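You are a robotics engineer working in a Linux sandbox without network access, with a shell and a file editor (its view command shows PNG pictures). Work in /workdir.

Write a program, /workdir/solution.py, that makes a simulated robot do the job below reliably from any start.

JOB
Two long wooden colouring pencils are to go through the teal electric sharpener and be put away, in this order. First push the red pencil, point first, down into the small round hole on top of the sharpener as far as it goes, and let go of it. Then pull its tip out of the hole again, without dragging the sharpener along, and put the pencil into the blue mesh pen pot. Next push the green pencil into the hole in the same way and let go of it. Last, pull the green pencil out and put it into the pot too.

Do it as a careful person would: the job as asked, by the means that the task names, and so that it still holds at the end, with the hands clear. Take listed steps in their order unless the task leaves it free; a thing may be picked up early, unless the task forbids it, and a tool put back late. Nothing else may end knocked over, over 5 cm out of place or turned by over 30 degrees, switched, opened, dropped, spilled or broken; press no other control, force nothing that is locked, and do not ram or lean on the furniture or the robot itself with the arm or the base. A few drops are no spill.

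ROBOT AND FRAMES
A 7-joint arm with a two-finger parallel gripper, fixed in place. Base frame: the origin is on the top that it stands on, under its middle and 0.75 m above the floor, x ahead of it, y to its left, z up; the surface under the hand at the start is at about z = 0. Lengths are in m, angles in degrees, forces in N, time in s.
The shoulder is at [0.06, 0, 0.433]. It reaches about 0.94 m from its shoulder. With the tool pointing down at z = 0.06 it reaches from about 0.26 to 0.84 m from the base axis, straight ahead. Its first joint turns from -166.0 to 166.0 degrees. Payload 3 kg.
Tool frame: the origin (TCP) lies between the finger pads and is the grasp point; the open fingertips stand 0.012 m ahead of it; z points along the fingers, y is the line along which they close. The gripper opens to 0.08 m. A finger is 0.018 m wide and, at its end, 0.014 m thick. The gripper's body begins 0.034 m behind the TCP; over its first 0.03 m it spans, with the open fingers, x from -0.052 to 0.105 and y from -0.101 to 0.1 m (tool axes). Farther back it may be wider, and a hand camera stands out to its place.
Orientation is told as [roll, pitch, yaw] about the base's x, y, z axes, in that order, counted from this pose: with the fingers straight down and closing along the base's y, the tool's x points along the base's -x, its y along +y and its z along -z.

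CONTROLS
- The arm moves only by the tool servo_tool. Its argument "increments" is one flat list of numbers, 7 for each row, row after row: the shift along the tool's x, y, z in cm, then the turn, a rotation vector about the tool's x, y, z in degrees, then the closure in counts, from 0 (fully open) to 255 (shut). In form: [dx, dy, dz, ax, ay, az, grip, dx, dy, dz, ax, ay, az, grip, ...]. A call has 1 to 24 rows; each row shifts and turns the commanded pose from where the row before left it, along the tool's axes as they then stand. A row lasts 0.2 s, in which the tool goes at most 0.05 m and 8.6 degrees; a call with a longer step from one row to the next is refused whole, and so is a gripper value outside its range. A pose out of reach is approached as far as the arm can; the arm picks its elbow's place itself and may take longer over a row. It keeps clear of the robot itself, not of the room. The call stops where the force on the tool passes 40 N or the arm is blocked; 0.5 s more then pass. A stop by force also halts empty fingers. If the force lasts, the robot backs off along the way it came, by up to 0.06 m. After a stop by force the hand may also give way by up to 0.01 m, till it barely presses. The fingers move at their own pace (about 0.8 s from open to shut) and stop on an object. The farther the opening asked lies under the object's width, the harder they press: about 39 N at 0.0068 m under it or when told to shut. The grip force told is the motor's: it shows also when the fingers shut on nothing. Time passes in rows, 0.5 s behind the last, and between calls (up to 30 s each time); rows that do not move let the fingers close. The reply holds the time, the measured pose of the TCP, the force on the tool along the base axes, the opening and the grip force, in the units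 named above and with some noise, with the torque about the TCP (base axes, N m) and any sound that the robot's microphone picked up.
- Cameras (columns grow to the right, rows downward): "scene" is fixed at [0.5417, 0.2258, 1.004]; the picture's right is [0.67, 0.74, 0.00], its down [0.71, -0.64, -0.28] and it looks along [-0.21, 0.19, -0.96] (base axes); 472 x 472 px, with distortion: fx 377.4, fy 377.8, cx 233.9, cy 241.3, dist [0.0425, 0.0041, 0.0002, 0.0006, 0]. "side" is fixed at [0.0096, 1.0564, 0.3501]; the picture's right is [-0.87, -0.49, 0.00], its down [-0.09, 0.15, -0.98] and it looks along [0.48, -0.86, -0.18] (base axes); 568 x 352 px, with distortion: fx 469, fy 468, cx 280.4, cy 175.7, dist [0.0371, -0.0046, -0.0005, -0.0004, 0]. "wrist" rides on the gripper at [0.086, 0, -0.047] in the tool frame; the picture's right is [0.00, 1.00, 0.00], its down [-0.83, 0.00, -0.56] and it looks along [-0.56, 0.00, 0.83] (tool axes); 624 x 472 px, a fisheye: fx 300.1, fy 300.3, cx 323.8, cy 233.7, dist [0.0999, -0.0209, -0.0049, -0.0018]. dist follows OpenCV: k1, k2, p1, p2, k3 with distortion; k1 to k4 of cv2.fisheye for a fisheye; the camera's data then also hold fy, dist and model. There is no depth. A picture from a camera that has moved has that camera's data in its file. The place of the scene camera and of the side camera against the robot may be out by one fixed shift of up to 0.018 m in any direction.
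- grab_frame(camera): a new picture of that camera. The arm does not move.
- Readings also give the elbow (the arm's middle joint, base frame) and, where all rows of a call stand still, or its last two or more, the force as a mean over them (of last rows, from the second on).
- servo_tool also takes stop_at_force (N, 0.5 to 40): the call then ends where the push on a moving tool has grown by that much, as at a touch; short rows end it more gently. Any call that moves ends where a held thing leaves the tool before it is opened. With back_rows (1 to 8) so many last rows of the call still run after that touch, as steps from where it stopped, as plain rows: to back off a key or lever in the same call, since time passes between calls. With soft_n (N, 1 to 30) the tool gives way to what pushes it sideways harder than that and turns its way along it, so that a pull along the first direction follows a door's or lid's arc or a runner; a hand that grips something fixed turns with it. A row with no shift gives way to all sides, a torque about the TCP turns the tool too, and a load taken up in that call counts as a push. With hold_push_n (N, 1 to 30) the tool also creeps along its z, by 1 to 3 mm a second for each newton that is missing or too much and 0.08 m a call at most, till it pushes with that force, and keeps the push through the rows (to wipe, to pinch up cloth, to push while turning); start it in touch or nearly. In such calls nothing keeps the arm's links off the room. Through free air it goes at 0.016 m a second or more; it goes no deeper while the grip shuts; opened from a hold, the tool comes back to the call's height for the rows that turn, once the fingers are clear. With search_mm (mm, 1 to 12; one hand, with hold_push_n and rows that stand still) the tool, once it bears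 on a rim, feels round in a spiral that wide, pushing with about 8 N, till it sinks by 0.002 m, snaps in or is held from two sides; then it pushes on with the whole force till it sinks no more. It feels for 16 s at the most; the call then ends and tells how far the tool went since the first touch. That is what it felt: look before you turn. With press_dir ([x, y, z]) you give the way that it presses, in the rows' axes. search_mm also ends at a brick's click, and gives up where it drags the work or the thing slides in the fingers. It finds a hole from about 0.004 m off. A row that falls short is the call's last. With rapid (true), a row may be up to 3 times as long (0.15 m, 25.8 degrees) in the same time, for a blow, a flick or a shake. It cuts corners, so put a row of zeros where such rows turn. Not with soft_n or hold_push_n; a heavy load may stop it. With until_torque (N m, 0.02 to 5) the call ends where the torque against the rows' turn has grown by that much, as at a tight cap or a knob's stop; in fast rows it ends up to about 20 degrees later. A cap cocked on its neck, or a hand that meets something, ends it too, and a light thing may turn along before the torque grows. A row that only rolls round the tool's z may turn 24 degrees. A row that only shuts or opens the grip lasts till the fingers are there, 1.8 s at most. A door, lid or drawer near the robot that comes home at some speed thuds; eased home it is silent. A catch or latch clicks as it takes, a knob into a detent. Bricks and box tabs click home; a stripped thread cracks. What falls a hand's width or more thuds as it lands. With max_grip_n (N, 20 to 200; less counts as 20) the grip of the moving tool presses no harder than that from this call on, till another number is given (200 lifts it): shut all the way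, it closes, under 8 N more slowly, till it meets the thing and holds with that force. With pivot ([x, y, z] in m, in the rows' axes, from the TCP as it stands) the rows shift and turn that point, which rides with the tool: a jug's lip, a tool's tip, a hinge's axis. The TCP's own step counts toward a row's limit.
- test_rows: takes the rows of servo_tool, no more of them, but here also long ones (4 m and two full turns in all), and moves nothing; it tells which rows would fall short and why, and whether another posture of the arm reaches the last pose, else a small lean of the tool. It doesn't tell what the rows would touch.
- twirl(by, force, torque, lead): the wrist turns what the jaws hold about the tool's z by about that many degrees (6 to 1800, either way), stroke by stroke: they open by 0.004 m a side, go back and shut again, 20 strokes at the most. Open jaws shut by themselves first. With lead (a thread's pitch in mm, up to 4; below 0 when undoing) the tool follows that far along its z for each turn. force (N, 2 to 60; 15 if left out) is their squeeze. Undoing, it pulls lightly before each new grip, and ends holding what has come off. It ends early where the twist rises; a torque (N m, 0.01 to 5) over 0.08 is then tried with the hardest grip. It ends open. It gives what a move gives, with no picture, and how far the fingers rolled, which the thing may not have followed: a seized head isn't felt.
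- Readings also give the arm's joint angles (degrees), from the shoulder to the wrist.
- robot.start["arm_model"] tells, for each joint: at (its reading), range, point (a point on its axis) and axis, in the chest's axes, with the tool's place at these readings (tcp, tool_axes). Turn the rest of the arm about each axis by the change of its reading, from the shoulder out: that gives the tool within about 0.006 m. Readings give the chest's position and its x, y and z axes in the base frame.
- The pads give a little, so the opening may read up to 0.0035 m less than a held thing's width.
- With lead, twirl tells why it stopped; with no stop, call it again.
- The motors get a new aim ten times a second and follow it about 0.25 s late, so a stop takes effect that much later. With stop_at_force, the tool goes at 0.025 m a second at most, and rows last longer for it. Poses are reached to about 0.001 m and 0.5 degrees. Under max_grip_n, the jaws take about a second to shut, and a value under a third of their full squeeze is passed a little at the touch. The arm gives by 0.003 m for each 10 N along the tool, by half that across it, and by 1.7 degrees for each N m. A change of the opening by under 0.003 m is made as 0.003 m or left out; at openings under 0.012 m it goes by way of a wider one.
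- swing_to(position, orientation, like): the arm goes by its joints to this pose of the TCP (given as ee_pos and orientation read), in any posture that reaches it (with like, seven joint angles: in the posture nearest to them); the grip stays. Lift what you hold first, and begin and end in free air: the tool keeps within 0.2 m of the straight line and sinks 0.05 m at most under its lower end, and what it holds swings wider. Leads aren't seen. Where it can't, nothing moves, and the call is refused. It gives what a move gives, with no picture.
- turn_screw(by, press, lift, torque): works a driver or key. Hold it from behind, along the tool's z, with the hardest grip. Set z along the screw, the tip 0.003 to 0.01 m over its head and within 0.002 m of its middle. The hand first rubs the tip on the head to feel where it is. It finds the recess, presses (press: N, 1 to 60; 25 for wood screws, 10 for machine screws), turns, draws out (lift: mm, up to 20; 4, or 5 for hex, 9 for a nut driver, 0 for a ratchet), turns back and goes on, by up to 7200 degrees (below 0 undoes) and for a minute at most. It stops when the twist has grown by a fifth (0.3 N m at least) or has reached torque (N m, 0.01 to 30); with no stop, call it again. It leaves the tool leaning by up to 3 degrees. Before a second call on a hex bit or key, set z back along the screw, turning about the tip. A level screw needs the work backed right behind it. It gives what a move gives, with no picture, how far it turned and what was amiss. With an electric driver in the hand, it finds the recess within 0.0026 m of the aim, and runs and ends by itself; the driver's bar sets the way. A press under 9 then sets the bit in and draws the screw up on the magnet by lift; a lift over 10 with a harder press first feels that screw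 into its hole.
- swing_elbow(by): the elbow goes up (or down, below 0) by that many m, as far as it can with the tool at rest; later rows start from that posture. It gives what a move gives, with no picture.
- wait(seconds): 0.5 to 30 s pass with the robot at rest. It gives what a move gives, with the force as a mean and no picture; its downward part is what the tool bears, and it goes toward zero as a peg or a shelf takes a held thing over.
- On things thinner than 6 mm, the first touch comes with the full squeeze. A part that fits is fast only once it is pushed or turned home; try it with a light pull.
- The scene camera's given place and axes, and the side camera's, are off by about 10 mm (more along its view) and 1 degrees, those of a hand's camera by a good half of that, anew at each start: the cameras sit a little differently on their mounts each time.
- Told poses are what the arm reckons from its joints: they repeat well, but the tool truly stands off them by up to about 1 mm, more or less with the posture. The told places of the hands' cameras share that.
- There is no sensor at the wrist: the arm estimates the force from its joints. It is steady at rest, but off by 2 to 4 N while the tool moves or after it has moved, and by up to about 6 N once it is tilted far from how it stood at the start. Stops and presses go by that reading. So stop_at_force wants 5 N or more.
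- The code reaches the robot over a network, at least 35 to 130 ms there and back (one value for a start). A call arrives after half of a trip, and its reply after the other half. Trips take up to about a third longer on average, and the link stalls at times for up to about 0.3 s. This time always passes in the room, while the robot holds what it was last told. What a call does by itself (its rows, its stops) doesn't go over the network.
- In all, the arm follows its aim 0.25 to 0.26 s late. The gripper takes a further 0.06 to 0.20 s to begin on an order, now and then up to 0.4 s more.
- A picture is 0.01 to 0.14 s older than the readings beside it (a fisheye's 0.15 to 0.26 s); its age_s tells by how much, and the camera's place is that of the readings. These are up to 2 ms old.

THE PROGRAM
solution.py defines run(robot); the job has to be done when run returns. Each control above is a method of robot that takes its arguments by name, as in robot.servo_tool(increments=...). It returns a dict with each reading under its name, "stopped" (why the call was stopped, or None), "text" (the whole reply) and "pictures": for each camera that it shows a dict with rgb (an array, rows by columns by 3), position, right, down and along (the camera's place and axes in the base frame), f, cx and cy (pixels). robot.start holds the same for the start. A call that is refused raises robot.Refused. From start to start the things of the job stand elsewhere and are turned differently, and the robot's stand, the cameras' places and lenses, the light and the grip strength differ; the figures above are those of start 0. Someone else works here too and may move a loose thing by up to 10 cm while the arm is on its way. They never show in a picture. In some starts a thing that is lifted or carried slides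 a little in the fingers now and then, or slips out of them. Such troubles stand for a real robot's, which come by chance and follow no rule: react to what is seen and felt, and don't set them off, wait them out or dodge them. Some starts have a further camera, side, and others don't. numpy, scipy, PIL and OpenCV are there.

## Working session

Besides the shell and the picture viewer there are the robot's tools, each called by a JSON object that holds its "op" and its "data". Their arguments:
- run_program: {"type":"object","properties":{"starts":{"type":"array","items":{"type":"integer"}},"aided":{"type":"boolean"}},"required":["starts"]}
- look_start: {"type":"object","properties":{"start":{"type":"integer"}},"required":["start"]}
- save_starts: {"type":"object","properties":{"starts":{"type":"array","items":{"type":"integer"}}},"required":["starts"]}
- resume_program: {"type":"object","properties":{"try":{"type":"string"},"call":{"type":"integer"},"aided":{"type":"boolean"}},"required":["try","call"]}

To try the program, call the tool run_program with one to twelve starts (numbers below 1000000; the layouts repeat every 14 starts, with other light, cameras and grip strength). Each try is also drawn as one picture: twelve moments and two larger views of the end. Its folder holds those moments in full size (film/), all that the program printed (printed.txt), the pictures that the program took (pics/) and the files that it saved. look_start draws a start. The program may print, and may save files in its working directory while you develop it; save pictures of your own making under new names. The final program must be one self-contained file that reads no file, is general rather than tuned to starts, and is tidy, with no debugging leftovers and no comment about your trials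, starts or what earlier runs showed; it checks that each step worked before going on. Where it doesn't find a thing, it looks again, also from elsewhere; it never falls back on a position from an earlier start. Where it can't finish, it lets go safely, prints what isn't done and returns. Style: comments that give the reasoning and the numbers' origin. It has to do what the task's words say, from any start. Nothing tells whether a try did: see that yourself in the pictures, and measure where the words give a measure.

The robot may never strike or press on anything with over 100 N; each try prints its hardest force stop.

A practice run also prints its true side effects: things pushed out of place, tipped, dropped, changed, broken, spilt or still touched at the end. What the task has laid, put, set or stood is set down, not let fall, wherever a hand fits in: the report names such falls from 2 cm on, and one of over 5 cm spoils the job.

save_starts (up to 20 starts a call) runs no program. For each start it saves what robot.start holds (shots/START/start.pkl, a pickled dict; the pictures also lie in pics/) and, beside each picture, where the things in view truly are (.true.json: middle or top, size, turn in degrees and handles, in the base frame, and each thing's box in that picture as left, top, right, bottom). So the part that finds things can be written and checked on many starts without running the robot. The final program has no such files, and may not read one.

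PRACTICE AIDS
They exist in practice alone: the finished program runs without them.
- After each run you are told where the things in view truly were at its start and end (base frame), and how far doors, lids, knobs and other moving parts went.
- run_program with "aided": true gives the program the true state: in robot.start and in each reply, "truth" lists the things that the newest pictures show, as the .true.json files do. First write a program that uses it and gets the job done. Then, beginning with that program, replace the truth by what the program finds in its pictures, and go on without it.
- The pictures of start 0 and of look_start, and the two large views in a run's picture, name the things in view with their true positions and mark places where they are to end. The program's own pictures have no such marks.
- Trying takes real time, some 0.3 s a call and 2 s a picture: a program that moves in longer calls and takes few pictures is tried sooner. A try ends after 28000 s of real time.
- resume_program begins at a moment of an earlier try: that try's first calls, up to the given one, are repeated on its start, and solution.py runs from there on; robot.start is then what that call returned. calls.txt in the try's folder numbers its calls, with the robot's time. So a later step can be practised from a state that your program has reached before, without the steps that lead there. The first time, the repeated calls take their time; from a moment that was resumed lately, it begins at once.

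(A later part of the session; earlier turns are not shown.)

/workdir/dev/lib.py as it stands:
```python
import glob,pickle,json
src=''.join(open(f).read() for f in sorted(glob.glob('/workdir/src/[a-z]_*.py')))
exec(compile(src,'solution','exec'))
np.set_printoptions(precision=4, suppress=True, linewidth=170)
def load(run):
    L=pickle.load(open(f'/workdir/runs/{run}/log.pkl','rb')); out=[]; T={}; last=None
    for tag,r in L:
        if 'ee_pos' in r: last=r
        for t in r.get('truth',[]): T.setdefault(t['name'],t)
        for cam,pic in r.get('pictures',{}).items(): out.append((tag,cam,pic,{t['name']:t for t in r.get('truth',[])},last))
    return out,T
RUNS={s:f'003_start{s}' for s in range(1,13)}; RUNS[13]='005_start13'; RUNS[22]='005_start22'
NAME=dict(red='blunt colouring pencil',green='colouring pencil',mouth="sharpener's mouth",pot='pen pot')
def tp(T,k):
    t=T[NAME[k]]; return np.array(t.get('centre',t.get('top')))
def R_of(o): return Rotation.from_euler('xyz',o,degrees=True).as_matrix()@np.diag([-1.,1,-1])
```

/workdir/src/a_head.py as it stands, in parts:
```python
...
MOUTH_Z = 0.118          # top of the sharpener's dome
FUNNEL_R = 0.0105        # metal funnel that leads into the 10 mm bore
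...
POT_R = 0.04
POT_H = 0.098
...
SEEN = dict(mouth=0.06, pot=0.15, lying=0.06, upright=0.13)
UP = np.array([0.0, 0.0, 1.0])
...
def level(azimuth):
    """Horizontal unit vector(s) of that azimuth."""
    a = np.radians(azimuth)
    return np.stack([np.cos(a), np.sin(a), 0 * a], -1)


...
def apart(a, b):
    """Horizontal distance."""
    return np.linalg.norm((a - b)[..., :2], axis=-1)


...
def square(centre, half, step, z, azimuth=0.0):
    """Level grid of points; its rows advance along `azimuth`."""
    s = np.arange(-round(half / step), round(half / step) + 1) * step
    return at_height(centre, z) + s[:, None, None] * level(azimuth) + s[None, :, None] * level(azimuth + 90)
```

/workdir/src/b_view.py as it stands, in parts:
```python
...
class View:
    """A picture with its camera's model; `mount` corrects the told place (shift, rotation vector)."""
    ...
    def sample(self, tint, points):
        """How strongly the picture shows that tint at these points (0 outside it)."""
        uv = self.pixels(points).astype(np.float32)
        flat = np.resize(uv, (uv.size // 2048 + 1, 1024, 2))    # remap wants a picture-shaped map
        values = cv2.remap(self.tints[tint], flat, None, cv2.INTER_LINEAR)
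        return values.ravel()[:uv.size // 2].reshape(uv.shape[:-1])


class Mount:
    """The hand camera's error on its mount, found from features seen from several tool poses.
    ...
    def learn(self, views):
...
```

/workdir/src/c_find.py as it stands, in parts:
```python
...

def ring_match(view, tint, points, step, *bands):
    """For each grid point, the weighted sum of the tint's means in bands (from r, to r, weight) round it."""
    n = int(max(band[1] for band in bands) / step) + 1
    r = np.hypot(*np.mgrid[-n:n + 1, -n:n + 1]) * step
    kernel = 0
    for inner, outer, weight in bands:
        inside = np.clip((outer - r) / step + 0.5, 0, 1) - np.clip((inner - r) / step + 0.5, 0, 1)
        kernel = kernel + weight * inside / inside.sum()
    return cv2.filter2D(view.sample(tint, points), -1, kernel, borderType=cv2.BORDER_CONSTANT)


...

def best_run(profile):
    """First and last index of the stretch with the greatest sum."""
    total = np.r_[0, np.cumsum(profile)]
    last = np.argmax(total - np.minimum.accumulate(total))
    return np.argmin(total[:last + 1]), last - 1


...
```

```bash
    def grip(self, pencil):
        """Shut the fingers on a pencil that lies between them."""
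        self.set_jaws(0)
        if not 0.0045 < self.width < 0.0095:        # a pencil reads 6 to 8 mm
            width = self.width
            self.set_jaws(0.03)
            raise Setback(f'the fingers shut at {1000 * width:.1f} mm, not on one pencil')
        tip, axis = (pencil.tip - self.tcp) @ self.axes, pencil.axis @ self.axes
        self.held = Pencil(tip * [1, 0, 1], unit(axis * [1, 0, 1]))

    def look(self):
        # The picture is up to 0.26 s old, so the arm has to have been still for that long.
        self._read(self.robot.wait(seconds=0.5))
        return View(self.robot.grab_frame(camera='wrist')['pictures']['wrist'], self.mount.error)


def hand_points(tcp, axes, opening):
    """Points that fill the hand and wrist in that pose."""
    tips, roots = opening / 2 + 0.016, opening / 2 + 0.035
    boxes = [((-0.032, 0.032), (-0.101, 0.101), (-0.11, -0.034)),      # the gripper's body
             ((-0.052, 0.105), (-0.025, 0.025), (-0.09, -0.03)),       # camera and connector
             ((-0.05, 0.05), (-0.05, 0.05), (-0.2, -0.11)),            # wrist
             ((-0.01, 0.01), (-roots, roots), (-0.034, -0.012)),       # fingers
             ((-0.01, 0.01), (-tips, tips), (-0.012, 0.012))]
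    points = [lattice(*[np.linspace(a, b, int((b - a) / 0.014) + 2) for a, b in box]) for box in boxes]
    return tcp + np.vstack(points) @ axes.T


EOF
cat > f_world.py <<'EOF'
# ---------------------------------------------------------------- the desk

class Desk:
    """What a round of pictures from above tells of the desk."""
    HALF = 0.45         # the pictures cover this much round their centre

    def __init__(self, views, overview, centre):
        self.views, self.overview, self.centre = views, overview, centre
        self.mouth = find_mouth(views, centre, self.HALF)
        self.pot = find_pot(views, centre, self.HALF)
        if self.mouth is None or self.pot is None:
            raise Setback('the sharpener is not seen' if self.mouth is None else 'the pot is not seen')
        # The sharpener's outline, 6 cm up: teal, and no view sees the desk through it.
        points = square(self.mouth, 0.1, 0.004, 0.06).reshape(-1, 3)
        solid = self.shown('teal', points, 0.15) & ~self.shown('warm', points, 0.4) & (apart(points, self.mouth) < 0.1)
        self.outline = cKDTree(np.vstack([points[solid], self.mouth])[:, :2] - self.mouth[:2])
        potted = {colour: find_potted(views, colour, self.pot) for colour in ('red', 'green')}
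        self.potted = {colour: pencil for colour, pencil in potted.items() if pencil}

    def shown(self, tint, points, least):
        return np.max([view.sample(tint, points) for view in self.views], 0) > least

    def clearance(self, points):
        """Least distance from these points to the sharpener, the pot's wall and the pencils in it."""
        z = points[:, 2]
        gaps = [np.hypot(self.outline.query(points[:, :2] - self.mouth[:2])[0], np.maximum(z - MOUTH_Z, 0)),
                np.hypot(apart(points, self.pot) - POT_R, np.maximum(z - POT_H, 0))]
        for tip, axis in self.potted.values():
            nearest = tip + np.clip((points - tip) @ axis, 0, LENGTH)[:, None] * axis
            gaps.append(np.linalg.norm(points - nearest, axis=1) - PENCIL_R)
        return np.min(gaps)

    def doubt(self, points):
        """Share of the points that are not known to be in free air.

        A point is free if a camera sees the desk, or coloured things on it, through that
        point.  The lamp, the wall and the robot's stand are all grey, white or black.
        """
        free = self.shown('warm', points, 0.4)
        free |= (points[:, 2] > 0.15) & (self.overview.sample('warm', points) > 0.4)    # too coarse lower down
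        return 1 - free.mean()

    def bare_spot(self, near):
        """Middle of a patch of bare desk with room for a pencil and for the hand anywhere along it."""
        step = 0.004
        points = square(self.centre, self.HALF, step, 0)
        bare = self.shown('desk', points, 0.4) | (apart(points, near) < 0.01)
        free = self.shown('warm', points + 0.06 * UP, 0.4) & (apart(points, self.pot) > POT_R + 0.03)
        free = cv2.morphologyEx(free.astype(np.uint8), cv2.MORPH_CLOSE, np.ones((3, 3)))
        to_clutter, to_tall = (step * cv2.distanceTransform(mask.astype(np.uint8), cv2.DIST_L2, 5)
                               for mask in (bare, free))
        room = np.minimum(to_clutter - LENGTH / 2, to_tall - 0.135)     # 0.135: the gripper's corners
        merit = np.minimum(room, 0.035) - 0.04 * apart(points, near)
        radius = np.linalg.norm(points, axis=-1)
        return peak(np.where((radius > 0.4) & (radius < 0.72), merit, -1), points)[0]


EOF
cat > g_job.py <<'EOF'
# ---------------------------------------------------------------- the job

def stick_out(held):
    """How far the held pencil's point stands out from the middle of the pads."""
    return -held.tip[0] / held.axis[0]


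def holding_pose(held, wanted, heading):
    """The tool pose, fingers towards `heading`, that brings the held pencil to the wanted place."""
    axes = attitude(heading, 90 - SLANT)
    axes = turn_onto(axes @ held.axis, wanted.axis) @ axes
    return wanted.tip - axes @ held.tip, axes


class Job:
    PICK_OPENING = 0.026        # 9 mm to spare on each side of a pencil
    # The best hold: near the back end, so the hand stays above the pot and what is in it,
    # yet with enough of that end left for the camera to measure.
    BEST_HOLD = Pencil(np.array([0, 0, 0.003]) - 0.14 * attitude(0, SLANT)[:, 0] * [1, 0, -1],
                       attitude(0, SLANT)[:, 0] * [1, 0, -1])

    def __init__(self, robot):
        self.arm = Arm(robot)
        self.sharpened = set()
        self.desk = None
        self.setbacks = 0
        pictures = robot.start['pictures']
        self.overview = View(pictures['scene'])
        first = [self.overview, View(pictures['wrist'])]
        seen = [p for p in (find(first, self.arm.tcp, 0.7) for find in (find_mouth, find_pot)) if p is not None]
        # Look round the middle of the arm's reach, on the side where the things are.
        self.centre = 0.55 * level(azimuth_of(sum(seen) if seen else self.arm.tcp))

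    # ---- looking

    def survey(self):
        """Look at the desk from three sides; after a setback, from three other ones."""
        arm = self.arm
        self.desk = None
        arm.rise()
        if not arm.held:
            arm.set_jaws(0.08)
        arm.move(at_height(arm.tcp, SURVEY_Z))
        views = []
        for side in ((100, 190, 280), (320, 230, 135))[self.setbacks % 2]:
            heading = azimuth_of(self.centre) + side
            arm.swing(at_height(self.centre + 0.085 * level(heading), SURVEY_Z), attitude(heading, 8))
            views.append(arm.look())
        if len(arm.mount.views) < 3:
            arm.mount.learn(views)
        self.desk = Desk(views, self.overview, self.centre)

    def check_unmoved(self, view, near):
        """The plan holds only while the sharpener and the pot stand where they stood."""
        for name, find, known in (('sharpener', find_mouth, self.desk.mouth), ('pot', find_pot, self.desk.pot)):
            found = find([view], near, 0.17)
            if found is not None and apart(found, near) < 0.2 and apart(found, known) > 0.02:
                raise Setback(f'the {name} has been moved')

    def look_at_held(self, colour):
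        """A new picture; it also tells how the pencil sits in the fingers by now."""
        arm = self.arm
        view = arm.look()
        held = measure_held(view, colour, arm.tcp, arm.axes, arm.held)
        if held is None:
            raise Setback('the pencil is not seen in the fingers')
        arm.held = held
        if not self.fit_for_work(colour):
            raise Setback('the pencil has slid too far in the fingers')
        return view

    # ---- planning

    def least_stick_out(self, colour):
        """Over the pot, or next to a pencil in it, the hand has to be higher than over the sharpener."""
        return 0.125 if colour in self.sharpened or self.desk.potted else 0.1

    def fit_for_work(self, colour):
        held = self.arm.held
        slant = np.degrees(np.arctan2(-held.axis[2], held.axis[0]))
        return abs(slant - SLANT) < 16 and self.least_stick_out(colour) - 0.02 < stick_out(held) < LENGTH - 0.008

    def grasp_pose(self, pencil, out, way):
        """Fingertips on the desk, `out` from the point; the camera over the back end if `way` is 1."""
        axes = attitude(azimuth_of(way * pencil.axis), -SLANT)
        height = 0.012 * np.cos(np.radians(SLANT)) + 0.009 * np.sin(np.radians(SLANT))   # fingertip's corner
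        return at_height(pencil.tip + out * pencil.axis + 0.002 * way * pencil.axis, height), axes

    def plan_grasp(self, colour, pencil, ways=(1, -1)):
        """Where along the pencil to take it, and which way round.

        The gripper is 0.2 m wide and comes down to 4 cm above the desk.  Where that rules out
        a hold fit for the work, any other hold serves to take the pencil to a roomier place.
        """
        options = []
        for way in ways:
            for out in np.arange(0.03, 0.161, 0.005):
                tcp, axes = self.grasp_pose(pencil, out, way)
                hand = hand_points(tcp, axes, self.PICK_OPENING)
                room = self.desk.clearance(hand)
                feet = lattice([-0.01, 0, 0.01], [-0.028, -0.02, -0.012, 0.012, 0.02, 0.028], [0.012]) @ axes.T + tcp
                final = way == 1 and self.least_stick_out(colour) - 1e-6 < out < 0.146
                # Costs are in mm of distance from the ideal hold; laying the pencil down counts as 80.
                cost = (1000 * abs(out - 0.135) if final else 80 + 200 * abs(out - LENGTH / 2))
                cost += 10000 * max(0.025 - room, 0) + 1000 * self.desk.doubt(hand[hand[:, 2] > 0.03])
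                cost += 300 * np.mean(~self.desk.shown('desk', feet * [1, 1, 0], 0.4))
                if room > 0.006:
                    options.append((cost, out, way, tcp, axes))
        for _, out, way, tcp, axes in sorted(options, key=lambda option: option[0]):
            if all(self.arm.kinematics.posture(at_height(tcp, z), axes) is not None for z in (tcp[2], TRAVEL_Z)):
                return out, way
        raise Setback('there is no room for the hand at the pencil')

    def headings(self, target):
        """Headings for the level hand with their costs.  The wrist is most at ease about 55 degrees off the arm."""
        best = (55, 40, 70)[self.setbacks % 3]
        return [(azimuth_of(target - self.arm.kinematics.points[1]) + side * off, abs(off - best) + 10 * (side > 0))
                for side in (-1, 1) for off in range(25, 100, 15)]

    def choose(self, options):
        """The cheapest option (cost, choice, tool poses, further points) with clear, reachable poses."""
        rated = []
        for cost, choice, poses, points in options:
            hand = np.vstack([hand_points(*pose, self.PICK_OPENING) for pose in poses])
            room = self.desk.clearance(np.vstack([hand, *points]))
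            if room > 0.002:
                rated.append((cost + 10000 * max(0.015 - room, 0) + 200 * self.desk.doubt(hand), choice, poses))
        for _, choice, poses in sorted(rated, key=lambda option: option[0]):
            poses = [*poses, (self.arm.above(*poses[0]), poses[0][1])]
            if all(self.arm.kinematics.posture(*pose) is not None for pose in poses):
                return choice
        raise Setback('there is no clear way for the hand')

    def heading_at_sharpener(self, held):
        mouth = self.desk.mouth
        return self.choose(
            (cost, heading, [holding_pose(held, Pencil(mouth + z * UP, UP), heading) for z in (0.06, -BORE_DEPTH)], [])
            for heading, cost in self.headings(mouth))

    # ---- on the desk

    def touch_desk(self, tcp, axes):
        """Lower the hand from nearby till it touches the desk, which should be with the TCP at `tcp`."""
        arm = self.arm
        if arm.move(tcp + 0.004 * UP, axes, step=0.005, guard=10) and arm.tcp[2] > tcp[2] + 0.007:
            raise Setback('something is in the way above the desk')
        for _ in range(3):      # the force reading is rough: a stop that comes too high is tried again
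            arm.move(at_height(tcp, tcp[2] - 0.003), step=0.0008, guard=5)
            if arm.tcp[2] < tcp[2] + 0.002:
                break

    def pick_up(self, colour):
        arm = self.arm
        pencil = find_lying(self.desk.views, colour, self.centre, Desk.HALF)
        if pencil is None:
            raise Setback('the pencil is not seen')
        out, way = self.plan_grasp(colour, pencil)

        def measure_again(view):
            found = measure_lying(view, colour, pencil.tip + (CONE + PAINTED / 2) * pencil.axis, azimuth_of(pencil.axis))
            if found is None or apart(found.tip, pencil.tip) > 0.02 or angle_between(found.axis, pencil.axis) > 6:
                raise Setback('the pencil is no longer where it was')
            return found

        # Leaning by 34 degrees, the hand has its camera look straight down, from 0.097 m to its side.
        axes = attitude(azimuth_of(way * pencil.axis), 34)
        arm.travel(at_height(pencil.tip + (LENGTH / 2 - 0.045 * way) * pencil.axis, 0.23), axes)
        view = arm.look()
        if len(arm.mount.views) < 4:
            arm.mount.learn([view])
        pencil = measure_again(view)
        self.check_unmoved(view, pencil.tip + out * pencil.axis)
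        out, way = self.plan_grasp(colour, pencil, [way])
        tcp, axes = self.grasp_pose(pencil, out, way)

        arm.move(at_height(tcp, 0.2), axes)
        view = arm.look()
        measure_again(view)
        self.check_unmoved(view, tcp)
        arm.set_jaws(self.PICK_OPENING)
        if arm.move(at_height(tcp, 0.07), axes, guard=10):
            raise Setback('something is in the way above the pencil')
        # From this low the ends are seen too obliquely, but the line of the shaft is seen best.
        close = measure_again(arm.look())
        pencil = Pencil(close.tip + ((pencil.tip - close.tip) @ close.axis) * close.axis, close.axis)
        self.touch_desk(*self.grasp_pose(pencil, out, way))
        arm.grip(pencil)
        arm.move(arm.tcp + 0.02 * UP, step=0.005)

    def lay_down(self):
        """Set the held pencil down where the hand has room all along it."""
        arm, held = self.arm, self.arm.held
        spot = self.desk.bare_spot(arm.tcp)
        way = np.sign(held.axis[0])
        # Across the arm, the pencil is then easy to take again.  The hand may tip no further than
        # at a pick, or its camera would touch the desk.
        slant = np.clip(np.degrees(np.arcsin(-way * held.axis[2])), -SLANT, SLANT)
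        axes = attitude(azimuth_of(spot) - 90 * way, -slant)
        ends = np.array([held.tip, held.tip + LENGTH * held.axis]) @ axes.T
        lowest = min(ends[:, 2].min() - PENCIL_R, hand_points(0, axes, 0)[:, 2].min())
        tcp = at_height(spot - ends.mean(0), -lowest)
        arm.travel(at_height(tcp, 0.2), axes)
        self.check_unmoved(arm.look(), tcp)
        arm.move(tcp + 0.05 * UP, axes)
        self.touch_desk(tcp, axes)
        arm.set_jaws(self.PICK_OPENING)
        arm.move(arm.tcp + 0.02 * UP, step=0.01)

    # ---- at the sharpener

    def find_mouth_again(self, views):
        mouth = find_mouth(views, self.desk.mouth, 0.03)
        if mouth is None or apart(mouth, self.desk.mouth) > 0.02:
            raise Setback('the sharpener is no longer where it was')
        self.desk.mouth = mouth
        return mouth

    def aim_at_mouth(self, colour, heading):
        """Bring the pencil upright over the funnel, by pictures that show both."""
        arm = self.arm
        gap = 0.06
        for _ in range(8):
            view = self.look_at_held(colour)
            if len(arm.mount.views) < 5:
                arm.mount.learn([view])
                view = self.look_at_held(colour)
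            mouth = self.find_mouth_again([view])
            miss = apart(arm.tcp + arm.axes @ arm.held.tip, mouth)
            upright = angle_between(arm.axes @ arm.held.axis, UP) < 2
            if gap < 0.02 and miss < 0.0013 and upright:        # the bore leaves 1.3 mm of play
                return
            if miss < 0.008:
                gap = 0.015
            arm.move(*holding_pose(arm.held, Pencil(mouth + gap * UP, UP), heading), step=0.015)
        if gap > 0.02 or miss > 0.003:      # the funnel still takes up that much
            raise Setback('the point does not settle over the hole')

    def push_in(self, colour):
        """Push the pencil to the bottom of the hole and let go of it.  Returns the hand's heading."""
        arm = self.arm
        heading = self.heading_at_sharpener(arm.held)
        arm.travel(*holding_pose(arm.held, Pencil(self.desk.mouth + 0.06 * UP, UP), heading))
        self.aim_at_mouth(colour, heading)

        def depth():
            return MOUTH_Z - (arm.tcp + arm.axes @ arm.held.tip)[2]

        # 22 mm down, the shaft's shoulder may catch on the bore's edge; 16 N get it past.
        if arm.move(arm.tcp - (BORE_DEPTH - 0.006 - depth()) * UP, step=0.0025, guard=18) and depth() < 0.027:
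            raise Setback('the pencil did not go into the hole')
        for _ in range(3):
            touched = arm.move(arm.tcp - 0.015 * UP, step=0.001, guard=10)
            if (touched or arm.push > 8) and depth() > BORE_DEPTH - 0.008:
                break
        else:
            raise Setback('the bottom of the hole was not felt')
        arm.set_jaws(0.07)
        return heading

    def look_at_standing(self, colour, heading, travel):
        """Measure the free-standing pencil from two places just behind it."""
        arm = self.arm
        tcp, axes = holding_pose(self.BEST_HOLD, Pencil(self.desk.mouth - BORE_DEPTH * UP, UP), heading)
        behind = tcp - 0.05 * level(heading) + 0.03 * UP
        if travel:
            arm.travel(behind, axes)
        else:
            arm.move(arm.tcp - 0.04 * level(heading))
        views = []
        for side in (-0.025, 0.025):
            arm.move(behind + side * axes[:, 1], axes)
            views.append(arm.look())
        pencil = find_standing(views, colour, self.find_mouth_again(views))
        if pencil is None:
            raise Setback('the pencil does not stand in the sharpener')
        return pencil

    def pull_out(self, pencil, heading):
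        """Take the standing pencil and draw it out along its own line."""
        arm, mouth = self.arm, self.desk.mouth
        # The pencil leans as far as the bore allows.  Pushed any further, it would lever the
        # sharpener over, so the fingers meet where they bring it part of the way upright.
        across = level(heading + 90)
        axis = unit(pencil.axis - 0.4 * (pencil.axis @ across) * across)
        throat = pencil.tip + 0.025 * pencil.axis
        pencil = Pencil(throat - 0.025 * axis, axis)
        tcp, axes = holding_pose(self.BEST_HOLD, pencil, heading)
        arm.move(tcp - 0.04 * axes[:, 2], axes)
        arm.move(tcp, axes, step=0.015)
        arm.grip(pencil)
        # It comes out freely; any pull worth the name would be lifting the sharpener.
        if arm.move(arm.tcp + (BORE_DEPTH + 0.02) * axis, step=0.004, guard=12):
            arm.set_jaws(0.07)
            raise Setback('the pencil is stuck in the sharpener')
        after = find_mouth([arm.look()], mouth, 0.03)
        if after is not None and apart(after, mouth) > 0.01:
            print(f'The sharpener has shifted by {1000 * apart(after, mouth):.0f} mm.')

    # ---- at the pot

    def put_away(self, colour):
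        """Stand the pencil on the pot's floor, already leaning the way it will come to rest."""
        arm, desk = self.arm, self.desk

        def resting(heading, lean, aside):
            axis = np.cos(np.radians(lean)) * UP + np.sin(np.radians(lean)) * level(heading)
            return Pencil(desk.pot + aside * level(heading + 90) + (POT_FLOOR + 0.002) * UP
                          - POT_H / 2 * np.tan(np.radians(lean)) * level(heading), axis)

        def lookout(heading, z):
            """Upright, with the pot's foot in the gap behind the pads."""
            return holding_pose(arm.held, Pencil(at_height(desk.pot - 0.012 * level(heading), z), UP), heading)

        def option(cost, *choice):
            pencil = resting(*choice)
            shaft = pencil.tip + np.arange(0.01, LENGTH, 0.005)[:, None] * pencil.axis
            return cost, choice, [lookout(choice[0], 0.2), holding_pose(arm.held, pencil, choice[0])], [shaft]

        choice = self.choose(option(cost + 2 * (24 - lean) + 500 * abs(aside), heading, lean, aside)
                             for heading, cost in self.headings(desk.pot)
                             for lean in (24, 18, 12) for aside in (0, -0.016, 0.016))
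        heading = choice[0]
        for z in (0.2, 0.13):
            (arm.travel if z == 0.2 else arm.move)(*lookout(heading, z))
            pot = find_pot([self.look_at_held(colour)], desk.pot, 0.05)
            if pot is None or apart(pot, desk.pot) > 0.015:
                raise Setback('the pot is no longer where it was')

        pencil = resting(*choice)
        tcp, axes = holding_pose(arm.held, pencil, heading)
        arm.move(tcp + 0.115 * pencil.axis, axes, step=0.015)
        if arm.move(tcp, step=0.005, guard=7) and arm.tcp[2] > tcp[2] + 0.012:
            raise Setback('the pencil met something on its way into the pot')
        arm.look()
        arm.set_jaws(self.PICK_OPENING)
        arm.move(arm.tcp - 0.05 * axes[:, 2] + 0.02 * UP, step=0.015)

    # ---- the whole

    def advance(self, colour):
        """Carry on with this pencil from wherever it is."""
        arm, desk = self.arm, self.desk
        if not arm.held and find_standing(desk.views, colour, desk.mouth):
            heading = self.heading_at_sharpener(self.BEST_HOLD)
            self.pull_out(self.look_at_standing(colour, heading, travel=True), heading)
        elif not arm.held:
            self.pick_up(colour)
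        if not self.fit_for_work(colour):
            self.lay_down()
            return
        if colour not in self.sharpened:
            heading = self.push_in(colour)
            pencil = self.look_at_standing(colour, heading, travel=False)
            if pencil.tip[2] < MOUTH_Z - BORE_DEPTH + 0.009:
                self.sharpened.add(colour)
            self.pull_out(pencil, heading)
        if colour not in self.sharpened:
            raise Setback('the pencil stood short of the bottom')
        self.put_away(colour)

    def finish(self, colour):
        """Work at this pencil till a look from above shows it in the pot.  Tells whether all went right."""
        for _ in range(12):
            try:
                if self.desk is None:
                    self.survey()
                if not self.arm.held and colour in self.desk.potted:
                    return colour in self.sharpened
                self.advance(colour)
            except Setback as setback:
                print(f'{colour} pencil: {setback}')
                self.setbacks += 1
            self.desk = None
        return False

    def withdraw(self):
        """Leave nothing in the fingers, and the hand clear of everything."""
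        try:
            if self.arm.held:
                self.survey()
                self.lay_down()
            self.arm.rise()
        except Setback as setback:
            print(f'The hand could not be cleared: {setback}')


def run(robot):
    job = Job(robot)
    for colour in ('red', 'green'):
        if not job.finish(colour):
            job.withdraw()
            print('Not done.')
            return
    print('Both pencils have been through the sharpener and stand in the pot.')
EOF
cat > ../dev/wrap.py <<'EOF'


# ======== development wrapper (not part of the final program)
import pickle, sys, traceback, functools
_run = run
class _Spy:
    def __init__(s, robot):
        s.r = robot; s.start = robot.start; s.Refused = robot.Refused; s.log = [('start', robot.start)]; s.n = 0
    def __getattr__(s, name):
        def call(**kw):
            rep = getattr(s.r, name)(**kw); s.n += 1
            st = [f.name for f in traceback.extract_stack() if f.name in _STEPS]
            tag = '/'.join(st[-2:]) + ':' + name
            s.log.append((tag, rep))
            if 'ee_pos' in rep and name != 'wait':
                print(' ', s.n, tag, rep['clock'], rep['ee_pos'], rep['orientation'], 'F', rep['wrist_force'], 'w', rep['width'], (rep['stopped'] or '')[:110], [l for l in rep['text'].split('\n') if 'sound' in l or 'hear' in l or 'micro' in l] or '')
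            return rep
        return call
_STEPS = set('survey pick_up lay_down push_in aim_at_mouth look_at_standing pull_out put_away touch_desk withdraw'.split())
def _fmt(x):
    if isinstance(x, Pencil): return 'Pencil(%s,%s)' % ((x.tip * 1000).round(1), x.axis.round(3))
    if isinstance(x, np.ndarray): return str(x.round(4))
    if isinstance(x, (tuple, list)): return '(' + ','.join(map(_fmt, x)) + ')'
    return '%.3f' % x if isinstance(x, float) else str(x)
def _trace(f):
    @functools.wraps(f)
    def g(*a, **k):
        t = time.process_time(); r = f(*a, **k)
        print('    >', f.__name__, [x for x in a if isinstance(x, str)] or '', _fmt(r), '%.1fs' % (time.process_time() - t)); return r
    return g
def run(robot):
    out = sys.stdout; sys.stdout = open('out.txt', 'w', buffering=1)
    G = globals()
    for n in 'find_mouth find_pot find_lying measure_lying measure_held find_standing find_potted'.split(): G[n] = _trace(G[n])
    for c, n in ((Job, 'plan_grasp'), (Job, 'choose'), (Desk, 'bare_spot'), (Mount, 'learn')): setattr(c, n, _trace(getattr(c, n)))
    spy = _Spy(robot)
    try: _run(spy)
    except Exception: traceback.print_exc(file=sys.stdout)
    finally:
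        pickle.dump(spy.log, open('log.pkl', 'wb')); sys.stdout.close(); sys.stdout = out
EOF
cat > ../dev/mk.sh <<'EOF'
#!/bin/bash
cd /workdir; if [ "$1" = final ]; then cat src/[a-z]_*.py > solution.py; else cat src/[a-z]_*.py dev/wrap.py > solution.py; fi; python3 -c "import ast;ast.parse(open('solution.py').read())"; wc -l solution.py
EOF
chmod +x ../dev/mk.sh; ../dev/mk.sh; cd ../dev; cat > t.py <<'EOF'
from lib import *
print(Job.BEST_HOLD, stick_out(Job.BEST_HOLD))
st=pickle.load(open('../shots/0/start.pkl','rb')); K=Kinematics(st)
for h,l,p in ((-45,-12,[.6,.37,.014]),(135,-12,[.6,.37,.014]),(-30,78,[.55,.25,.2]),(85,78,[.55,.25,.2]),(140,8,[.4,.4,.45]),(-10,56,[.64,.6,.14]),(-45,34,[.28,.3,.23])):
    print(h,l,K.posture(np.array(p),attitude(h,l)))
print(len(hand_points(0,np.eye(3),0.02)))
class Rb: pass
for s in range(20):
    r=Rb(); r.start=pickle.load(open(f'../shots/{s}/start.pkl','rb')); t=time.time(); j=Job(r); print(s,j.centre.round(2),round(time.time()-t,1),end='; ')
EOF
python3 t.py
```

```text
1076 solution.py
Pencil(tip=array([-0.1369,  0.    ,  0.0321]), axis=array([ 0.9781,  0.    , -0.2079])) 0.14
-45 -12 [  24.9424   60.9961    8.5958   89.8954    7.4418   32.8719 -112.0352]
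135 -12 [44.9896 60.116  -9.8416 93.6202 -7.8884 25.8134 92.1961]
-30 78 [ 46.6572  32.1405  -1.5164 127.9732 -99.4618  73.0122 -19.9245]
85 78 [  7.3746  32.4055   1.3623 127.4418  98.3336  73.4172  20.2903]
140 8 [ 43.5555  -4.4534   3.4774 121.058    9.1761  64.0934  82.9596]
-10 56 [ 49.8465  74.0477   6.0056  52.0338 -78.5404  52.8362 -68.0536]
-45 34 [ 88.6598   1.3964 -24.1917 151.8624 -43.6802  48.6799 -34.8354]
1827
0 [0.45 0.32 0.  ] 0.5; 1 [0.46 0.31 0.  ] 0.5; 2 [0.46 0.31 0.  ] 0.5; 3 [0.45 0.32 0.  ] 0.5; 4 [0.47 0.28 0.  ] 0.5; 5 [0.45 0.31 0.  ] 0.5; 6 [0.47 0.28 0.  ] 0.5; 7 [0.43 0.34 0.  ] 0.5; 8 [0.49 0.25 0.  ] 0.4; 9 [0.5  0.23 0.  ] 0.4; 10 [0.51 0.22 0.  ] 0.4; 11 [0.45 0.32 0.  ] 0.4; 12 [0.45 0.31 0.  ] 0.4; 13 [0.43 0.34 0.  ] 0.4; 14 [0.45 0.32 0.  ] 0.4; 15 [0.46 0.3  0.  ] 0.4; 16 [0.45 0.31 0.  ] 0.4; 17 [0.44 0.33 0.  ] 0.4; 18 [0.47 0.29 0.  ] 0.4; 19 [0.45 0.31 0.  ] 0.4; 
```

{"op": "run_program", "data": {"starts": [0], "aided": true}}

```text
start 0: the program ran to its end; ended at 352 s after 240 calls; force stops 0; side effects: none; picture: runs/007_start0/film.png
truly, at the start (base frame, m): blunt colouring pencil middle [0.569, 0.365, 0.004], turned -135.0 degrees; sharpener's mouth top [0.473, 0.18, 0.08], turned -135.0 degrees; pen pot middle [0.612, 0.579, 0.049], turned -166.0 degrees; colouring pencil middle [0.256, 0.309, 0.004], turned -135.0 degrees
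truly, at the end (base frame, m): blunt colouring pencil middle [0.569, 0.365, 0.004], turned -135.0 degrees; sharpener's mouth top [0.473, 0.18, 0.08], turned -135.0 degrees; pen pot middle [0.612, 0.579, 0.049], turned -166.0 degrees; colouring pencil middle [0.256, 0.309, 0.004], turned -135.0 degrees; electric pencil sharpener middle [0.485, 0.167, 0.059], turned -135.0 degrees; pencil middle [0.655, 0.204, 0.004], turned -41.0 degrees; shavings tray middle [0.463, 0.189, 0.027], turned -135.0 degrees; ruler middle [0.76, 0.421, 0.002], turned -47.0 degrees; colouring pencil middle [0.712, 0.162, 0.004], turned -43.0 degrees; left lamp head middle [0.658, -0.081, 0.332], turned to 0.0 degrees (shut 0.0, open -35.0); eraser middle [0.559, 0.071, 0.006], turned -110.0 degrees
truly, parts that move: left lamp head turns from 0 (shut) to -35 (open) degrees: 0 at the start, 0 to 0 on the way, 0 at the end; left table drawer slides from 0 (shut) to 320 (open) mm: 0 at the start, 0 to 0 on the way, 0 at the end
```

```bash
cd /workdir; head -42 runs/007_start0/out.txt | cut -c1-200; grep 'pencil:' runs/007_start0/out.txt | sort | uniq -c; wc -l src/*
```

```text
    > find_mouth  [0.4743 0.176  0.118 ] 0.3s
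    > find_pot  [0.597  0.5772 0.    ] 0.2s
  1 survey:servo_tool 1.8 [0.221, 0.4692, 0.4045] [0.0, 0.0, 0.0] F [0.1, -0.2, -0.2] w 0.08  
  2 survey:servo_tool 2.8 [0.2206, 0.4689, 0.4502] [0.1, 0.0, 0.0] F [2.2, 0.0, -3.6] w 0.08  
  3 survey:swing_to 4.3 [0.3902, 0.3763, 0.4496] [-0.2, 8.2, -45.2] F [-0.8, -0.6, -1.8] w 0.08  
  6 survey:swing_to 8.5 [0.3897, 0.2563, 0.4502] [0.0, 8.0, 45.0] F [1.6, -0.1, -2.4] w 0.08  
  9 survey:swing_to 12.7 [0.5101, 0.2563, 0.4501] [-0.1, 8.0, 135.0] F [3.8, 2.0, -2.3] w 0.08  
    > learn  None 0.5s
    > find_mouth  [0.4684 0.1753 0.118 ] 0.1s
    > find_pot  [0.6039 0.5843 0.    ] 0.1s
    > find_potted ['red'] None 0.2s
    > find_potted ['green'] None 0.2s
    > find_standing ['red'] None 0.0s
    > measure_lying ['red'] Pencil([510.2 422.3   3.7],[ 0.711 -0.703 -0.   ]) 0.0s
    > find_lying ['red'] Pencil([510.2 422.3   3.7],[ 0.711 -0.703 -0.   ]) 1.8s
    > plan_grasp ['red'] (0.135,1) 0.1s
  12 pick_up:swing_to 18.0 [0.5073, 0.4246, 0.3502] [0.2, 34.0, 135.3] F [4.1, 1.8, -1.6] w 0.08  
  13 pick_up:servo_tool 19.0 [0.5398, 0.3935, 0.3497] [0.2, 33.8, 135.4] F [2.6, 2.2, -2.5] w 0.08  
  14 pick_up:servo_tool 20.4 [0.5407, 0.3939, 0.2299] [-0.3, 34.5, 135.4] F [2.2, 0.6, -2.9] w 0.08  
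    > learn  None 0.2s
    > measure_lying ['red'] Pencil([506.  427.3   3.7],[ 0.708 -0.707 -0.   ]) 0.0s
    > find_mouth  [0.4727 0.1802 0.118 ] 0.0s
    > find_pot  None 0.0s
    > plan_grasp ['red'] (0.135,1) 0.1s
  17 pick_up:servo_tool 24.0 [0.6028, 0.3311, 0.2003] [-0.1, -12.0, 135.3] F [1.1, 0.8, -1.3] w 0.08  
    > measure_lying ['red'] Pencil([505.1 428.6   3.7],[ 0.705 -0.709 -0.   ]) 0.0s
    > find_mouth  [0.5234 0.1753 0.118 ] 0.0s
red pencil: the sharpener has been moved
  20 survey:servo_tool 26.9 [0.6028, 0.3293, 0.3493] [-0.1, -12.0, 134.8] F [1.7, 0.6, -2.4] w 0.08  
  21 survey:servo_tool 28.1 [0.6028, 0.3295, 0.3489] [-0.1, -12.1, 134.9] F [1.5, 0.5, -2.2] w 0.08  
  22 survey:servo_tool 29.5 [0.6029, 0.3298, 0.4505] [-0.1, -12.0, 134.9] F [1.2, -1.5, -1.4] w 0.08  
  23 survey:swing_to 31.0 [0.5343, 0.3088, 0.4503] [0.0, 8.0, 175.3] F [0.2, 0.5, -3.0] w 0.08  
  26 survey:swing_to 35.1 [0.4433, 0.2315, 0.4501] [-0.2, 8.1, 84.8] F [3.1, 0.8, -2.5] w 0.08  
  29 survey:swing_to 39.5 [0.3663, 0.3309, 0.45] [0.0, 8.0, -9.7] F [2.0, -2.0, -1.3] w 0.08  
    > find_mouth  [0.4722 0.1798 0.118 ] 0.1s
    > find_pot  [0.6099 0.5783 0.    ] 0.1s
    > find_potted ['red'] None 0.2s
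    > find_potted ['green'] None 0.2s
    > find_standing ['red'] None 0.0s
    > measure_lying ['red'] Pencil([505.6 427.7   3.7],[ 0.706 -0.708 -0.   ]) 0.0s
    > find_lying ['red'] Pencil([505.6 427.7   3.7],[ 0.706 -0.708 -0.   ]) 2.0s
    > plan_grasp ['red'] (0.135,1) 0.1s
     12 red pencil: the sharpener has been moved
  107 src/a_head.py
  113 src/b_view.py
  116 src/c_find.py
  101 src/d_held.py
  148 src/e_arm.py
   57 src/f_world.py
  394 src/g_job.py
 1036 total
```

```bash
cd /workdir/dev; cat > t.py <<'EOF'
from lib import *
R=FUNNEL_R
def stats(v,T):
    pts=square(np.array([.5,.33,0]),.45,.0015,MOUTH_Z)
    sc=ring_match(v,'teal',pts,.0015,(R+.002,R+.008,1),(-1,R-.002,-1.5))
    d=apart(pts,tp(T,'mouth')); a=(sc[d<.008].max(),sc[d>.02].max())
    step=.002; foot,rim=(square(np.array([.5,.33,0]),.48,step,z) for z in (.007,POT_H))
    sc=ring_match(v,'blue',foot,step,(-1,POT_R-.003,1),(POT_R+.003,POT_R+.018,-1))+ring_match(v,'blue',rim,step,(POT_R-.003,POT_R+.001,1),(POT_R+.002,POT_R+.007,-1))
    d=apart(foot,tp(T,'pot')); return (*a,sc[d<.008].max(),sc[d>.07].max())
from collections import defaultdict
D=defaultdict(list)
for run in ['007_start0']+[f'005_start{s}' for s in (1,2,3,4,5,13)]+[f'003_start{s}' for s in range(6,13)]:
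    P,T=load(run); M=Mount(); P=[x for x in P if x[1]=='wrist']
    M.learn([View(p,M.error) for t,c,p,*_ in P[:6]])
    for t,c,p,*_ in P[:(12 if run[:3]=='007' else 99)]: D[t].append(stats(View(p,M.error),T))
for t,x in D.items():
    x=np.array(x); print('%-20s'%t,len(x),'mouth true',np.percentile(x[:,0],[0,25,50,100]).round(2),'false',np.percentile(x[:,1],[50,100]).round(2),' pot true',np.percentile(x[:,2],[0,25,50,100]).round(2),'false',np.percentile(x[:,3],[50,100]).round(2))
EOF
python3 t.py
```

```text
start                14 mouth true [0.05 0.1  0.18 0.34] false [0.13 0.15]  pot true [0.09 0.42 0.45 0.53] false [0.16 0.22]
survey:grab_frame    7 mouth true [0.2  0.22 0.25 0.27] false [0.15 0.17]  pot true [0.49 0.5  0.53 0.55] false [0.2  0.22]
pick_up:grab_frame   4 mouth true [0.08 0.08 0.18 0.27] false [0.15 0.18]  pot true [0.13 0.17 0.32 0.47] false [0.15 0.23]
s_wrist              46 mouth true [-0.    0.24  0.27  0.34] false [0.14 0.17]  pot true [0.16 0.38 0.42 0.59] false [0.19 0.22]
lamp_wrist           12 mouth true [0.21 0.24 0.24 0.29] false [0.13 0.16]  pot true [0.   0.01 0.26 0.48] false [0.2  0.21]
hover_wrist          26 mouth true [0. 0. 0. 0.] false [0.07 0.16]  pot true [0.   0.   0.15 0.52] false [0.04 0.08]
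grip_wrist           13 mouth true [0. 0. 0. 0.] false [0. 0.]  pot true [0. 0. 0. 0.] false [0.01 0.03]
lift_wrist           6 mouth true [0. 0. 0. 0.] false [0.   0.01]  pot true [0.   0.01 0.08 0.25] false [0.03 0.05]
swung_wrist          6 mouth true [0.03 0.09 0.1  0.13] false [0.15 0.16]  pot true [-0.    0.    0.    0.08] false [0.19 0.2 ]
side_wrist           6 mouth true [0.01 0.03 0.08 0.09] false [0.15 0.16]  pot true [-0.  0.  0.  0.] false [0.21 0.22]
over_wrist           6 mouth true [0.16 0.2  0.23 0.29] false [0.15 0.16]  pot true [0. 0. 0. 0.] false [0.21 0.23]
in_wrist             6 mouth true [0.11 0.13 0.14 0.2 ] false [0.15 0.15]  pot true [0. 0. 0. 0.] false [0.22 0.23]
stand_wrist          18 mouth true [0.23 0.24 0.25 0.27] false [0.14 0.16]  pot true [-0.  0.  0.  0.] false [0.19 0.24]
regrip_wrist         6 mouth true [0.19 0.25 0.26 0.27] false [0.15 0.15]  pot true [-0.  0.  0.  0.] false [0.21 0.23]
out_wrist            6 mouth true [0.2  0.24 0.24 0.28] false [0.15 0.15]  pot true [0. 0. 0. 0.] false [0.21 0.22]
pot_wrist            12 mouth true [0.   0.   0.08 0.27] false [0.1  0.14]  pot true [0.02 0.03 0.15 0.37] false [0.04 0.19]
potin_wrist          6 mouth true [0.   0.   0.   0.09] false [0.02 0.11]  pot true [0.08 0.13 0.15 0.17] false [0.04 0.05]
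end_wrist            6 mouth true [0.   0.   0.   0.27] false [0.09 0.15]  pot true [0.36 0.37 0.37 0.4 ] false [0.04 0.19]
```

```bash
cd /workdir/src; python3 - <<'EOF'
s=open('c_find.py').read()
a=s.index('def ring_match'); b=s.index('def best_run')
s=s[:a]+'''def ring_mean(values, step, inner, outer):
    """For each place of a map, the mean between these two radii round it."""
    n = int(outer / step) + 1
    r = np.hypot(*np.mgrid[-n:n + 1, -n:n + 1]) * step
    kernel = np.clip((outer - r) / step + 0.5, 0, 1) - np.clip((inner - r) / step + 0.5, 0, 1) * (inner > 0)
    return cv2.filter2D(values, -1, kernel / kernel.sum(), borderType=cv2.BORDER_CONSTANT)


def all_round(values, step, radius, hidden):
    """For each place of a map, the least of eight values round it, of which `hidden` may be covered."""
    smooth = cv2.blur(values, (3, 3))
    shifts = np.rint(radius / step * level(np.arange(0, 360, 45))[:, :2]).astype(int)
    return np.sort([np.roll(smooth, shift, (0, 1)) for shift in shifts], 0)[hidden]


def peak(scores):
    return np.unravel_index(np.argmax(scores), scores.shape)


def find_mouth(views, centre, half, hidden=1):
    """Middle of the funnel's rim, a colourless disc in the teal dome; None if it is not seen."""
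    R, step = FUNNEL_R, 0.0015
    points = square(centre, half + 0.02, step, MOUTH_Z)
    scores = np.array([all_round(teal, step, R + 0.004, hidden) - 1.5 * ring_mean(teal, step, 0, R - 0.003)
                       for teal in (view.sample('teal', points) for view in views)]).clip(0)
    best = peak(scores.sum(0))
    seen_in = [view for view, score in zip(views, scores) if score[best] > SEEN['mouth']]
    if not seen_in:
        return None
    step = 0.00025
    points = square(points[best], 0.018, step, MOUTH_Z)
    teal = sum(view.sample('teal', points) for view in seen_in)
    return points[peak(ring_mean(teal, step, R, R + 0.003) - ring_mean(teal, step, R - 0.003, R))]


def find_pot(views, centre, half):
    """Middle of the pot's foot: a blue disc on the desk with a blue ring above it; or None."""
    R, step = POT_R, 0.002
    points = square(centre, half + 0.06, step, 0)
    total = 0
    for view in views:
        foot, rim = (view.sample('blue', points + z * UP) for z in (0.007, POT_H))
        outside = ring_mean(foot, step, R + 0.003, R + 0.018)
        # Blue all round sets it apart from the blue felt pens, which make a narrow band.
        seen = all_round(foot, step, R - 0.011, 1) - outside > SEEN['pot']
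        total = total + seen * (ring_mean(foot, step, 0, R - 0.003) - outside + ring_mean(rim, step, R - 0.003, R + 0.001)
                                - ring_mean(rim, step, R + 0.002, R + 0.007))
    return points[peak(total)] if total.max() > 0 else None


'''+s[b:]
open('c_find.py','w').write(s)
s=open('f_world.py').read()
s=s.replace("return peak(np.where((radius > 0.4) & (radius < 0.72), merit, -1), points)[0]","return points[peak(np.where((radius > 0.4) & (radius < 0.72), merit, -1))]")
open('f_world.py','w').write(s)
EOF
cd ../dev; cat > t.py <<'EOF'
from lib import *
R=FUNNEL_R
def stats(v,T):
    st=.0015; pts=square(np.array([.5,.33,0]),.45,st,MOUTH_Z); teal=v.sample('teal',pts); d=apart(pts,tp(T,'mouth')); a=[]
    for h in (1,4):
        sc=all_round(teal,st,R+.004,h)-1.5*ring_mean(teal,st,0,R-.003); a+=[sc[d<.008].max(),sc[d>.02].max()]
    step=.002; pts=square(np.array([.5,.33,0]),.48,step,.007); foot=v.sample('blue',pts)
    sc=all_round(foot,step,POT_R-.011,1)-ring_mean(foot,step,POT_R+.003,POT_R+.018)
    d=apart(pts,tp(T,'pot')); return (*a,sc[d<.008].max(),sc[d>.05].max())
from collections import defaultdict
D=defaultdict(list)
for run in ['007_start0']+[f'005_start{s}' for s in (1,2,3,4,5,13)]+[f'003_start{s}' for s in range(6,13)]:
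    P,T=load(run); M=Mount(); P=[x for x in P if x[1]=='wrist']
    M.learn([View(p,M.error) for t,c,p,*_ in P[:6]])
    for t,c,p,*_ in P[:(12 if run[:3]=='007' else 99)]:
        if t[:4] not in('grip','lift','regr'): D[t].append(stats(View(p,M.error),T))
for t,x in D.items():
    x=np.array(x); f=lambda i: '%s F %.2f'%(np.percentile(x[:,i],[0,25,50,100]).round(2),x[:,i+1].max()); print('%-18s'%t,len(x),'strict',f(0),'| tol',f(2),'| pot',f(4))
EOF
python3 t.py
```

```text
start              14 strict [-0.04  0.    0.19  0.35] F 0.01 | tol [0.14 0.19 0.23 0.36] F 0.30 | pot [-0.    0.38  0.39  0.44] F 0.10
survey:grab_frame  7 strict [0.18 0.19 0.22 0.26] F 0.09 | tol [0.23 0.25 0.28 0.3 ] F 0.31 | pot [0.39 0.4  0.41 0.42] F 0.07
pick_up:grab_frame 4 strict [0.   0.   0.13 0.27] F 0.00 | tol [0.   0.   0.15 0.3 ] F 0.31 | pot [-0.01 -0.01  0.19  0.4 ] F 0.04
s_wrist            46 strict [-0.    0.22  0.25  0.34] F 0.04 | tol [-0.    0.28  0.3   0.36] F 0.32 | pot [0.01 0.36 0.37 0.43] F 0.06
lamp_wrist         12 strict [0.18 0.21 0.22 0.27] F 0.01 | tol [0.25 0.28 0.29 0.32] F 0.31 | pot [-0.    0.    0.03  0.4 ] F 0.05
hover_wrist        26 strict [0. 0. 0. 0.] F 0.00 | tol [0. 0. 0. 0.] F 0.20 | pot [-0.01 -0.    0.    0.42] F 0.06
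swung_wrist        6 strict [-0.02 -0.01  0.01  0.05] F 0.01 | tol [0.01 0.07 0.13 0.2 ] F 0.27 | pot [-0.01 -0.   -0.    0.  ] F 0.02
side_wrist         6 strict [-0. -0. -0.  0.] F 0.01 | tol [0.   0.   0.   0.03] F 0.24 | pot [-0.  0.  0.  0.] F 0.03
over_wrist         6 strict [-0.    0.03  0.15  0.29] F 0.02 | tol [0.28 0.31 0.33 0.35] F 0.14 | pot [0. 0. 0. 0.] F 0.02
in_wrist           6 strict [-0. -0. -0.  0.] F 0.02 | tol [0.12 0.19 0.24 0.34] F 0.17 | pot [0. 0. 0. 0.] F 0.02
stand_wrist        18 strict [0.12 0.16 0.21 0.29] F 0.15 | tol [0.28 0.3  0.31 0.34] F 0.29 | pot [-0.  0.  0.  0.] F 0.03
out_wrist          6 strict [0.12 0.2  0.22 0.3 ] F 0.01 | tol [0.25 0.3  0.32 0.34] F 0.26 | pot [0. 0. 0. 0.] F 0.03
pot_wrist          12 strict [-0.   0.   0.   0.2] F 0.02 | tol [0.   0.   0.06 0.31] F 0.24 | pot [-0.01 -0.    0.    0.37] F 0.04
potin_wrist        6 strict [0. 0. 0. 0.] F 0.04 | tol [0.  0.  0.  0.1] F 0.20 | pot [-0.01 -0.01 -0.    0.  ] F 0.04
end_wrist          6 strict [0.   0.   0.   0.17] F 0.01 | tol [0.   0.   0.   0.33] F 0.25 | pot [0.27 0.29 0.3  0.31] F 0.04
```

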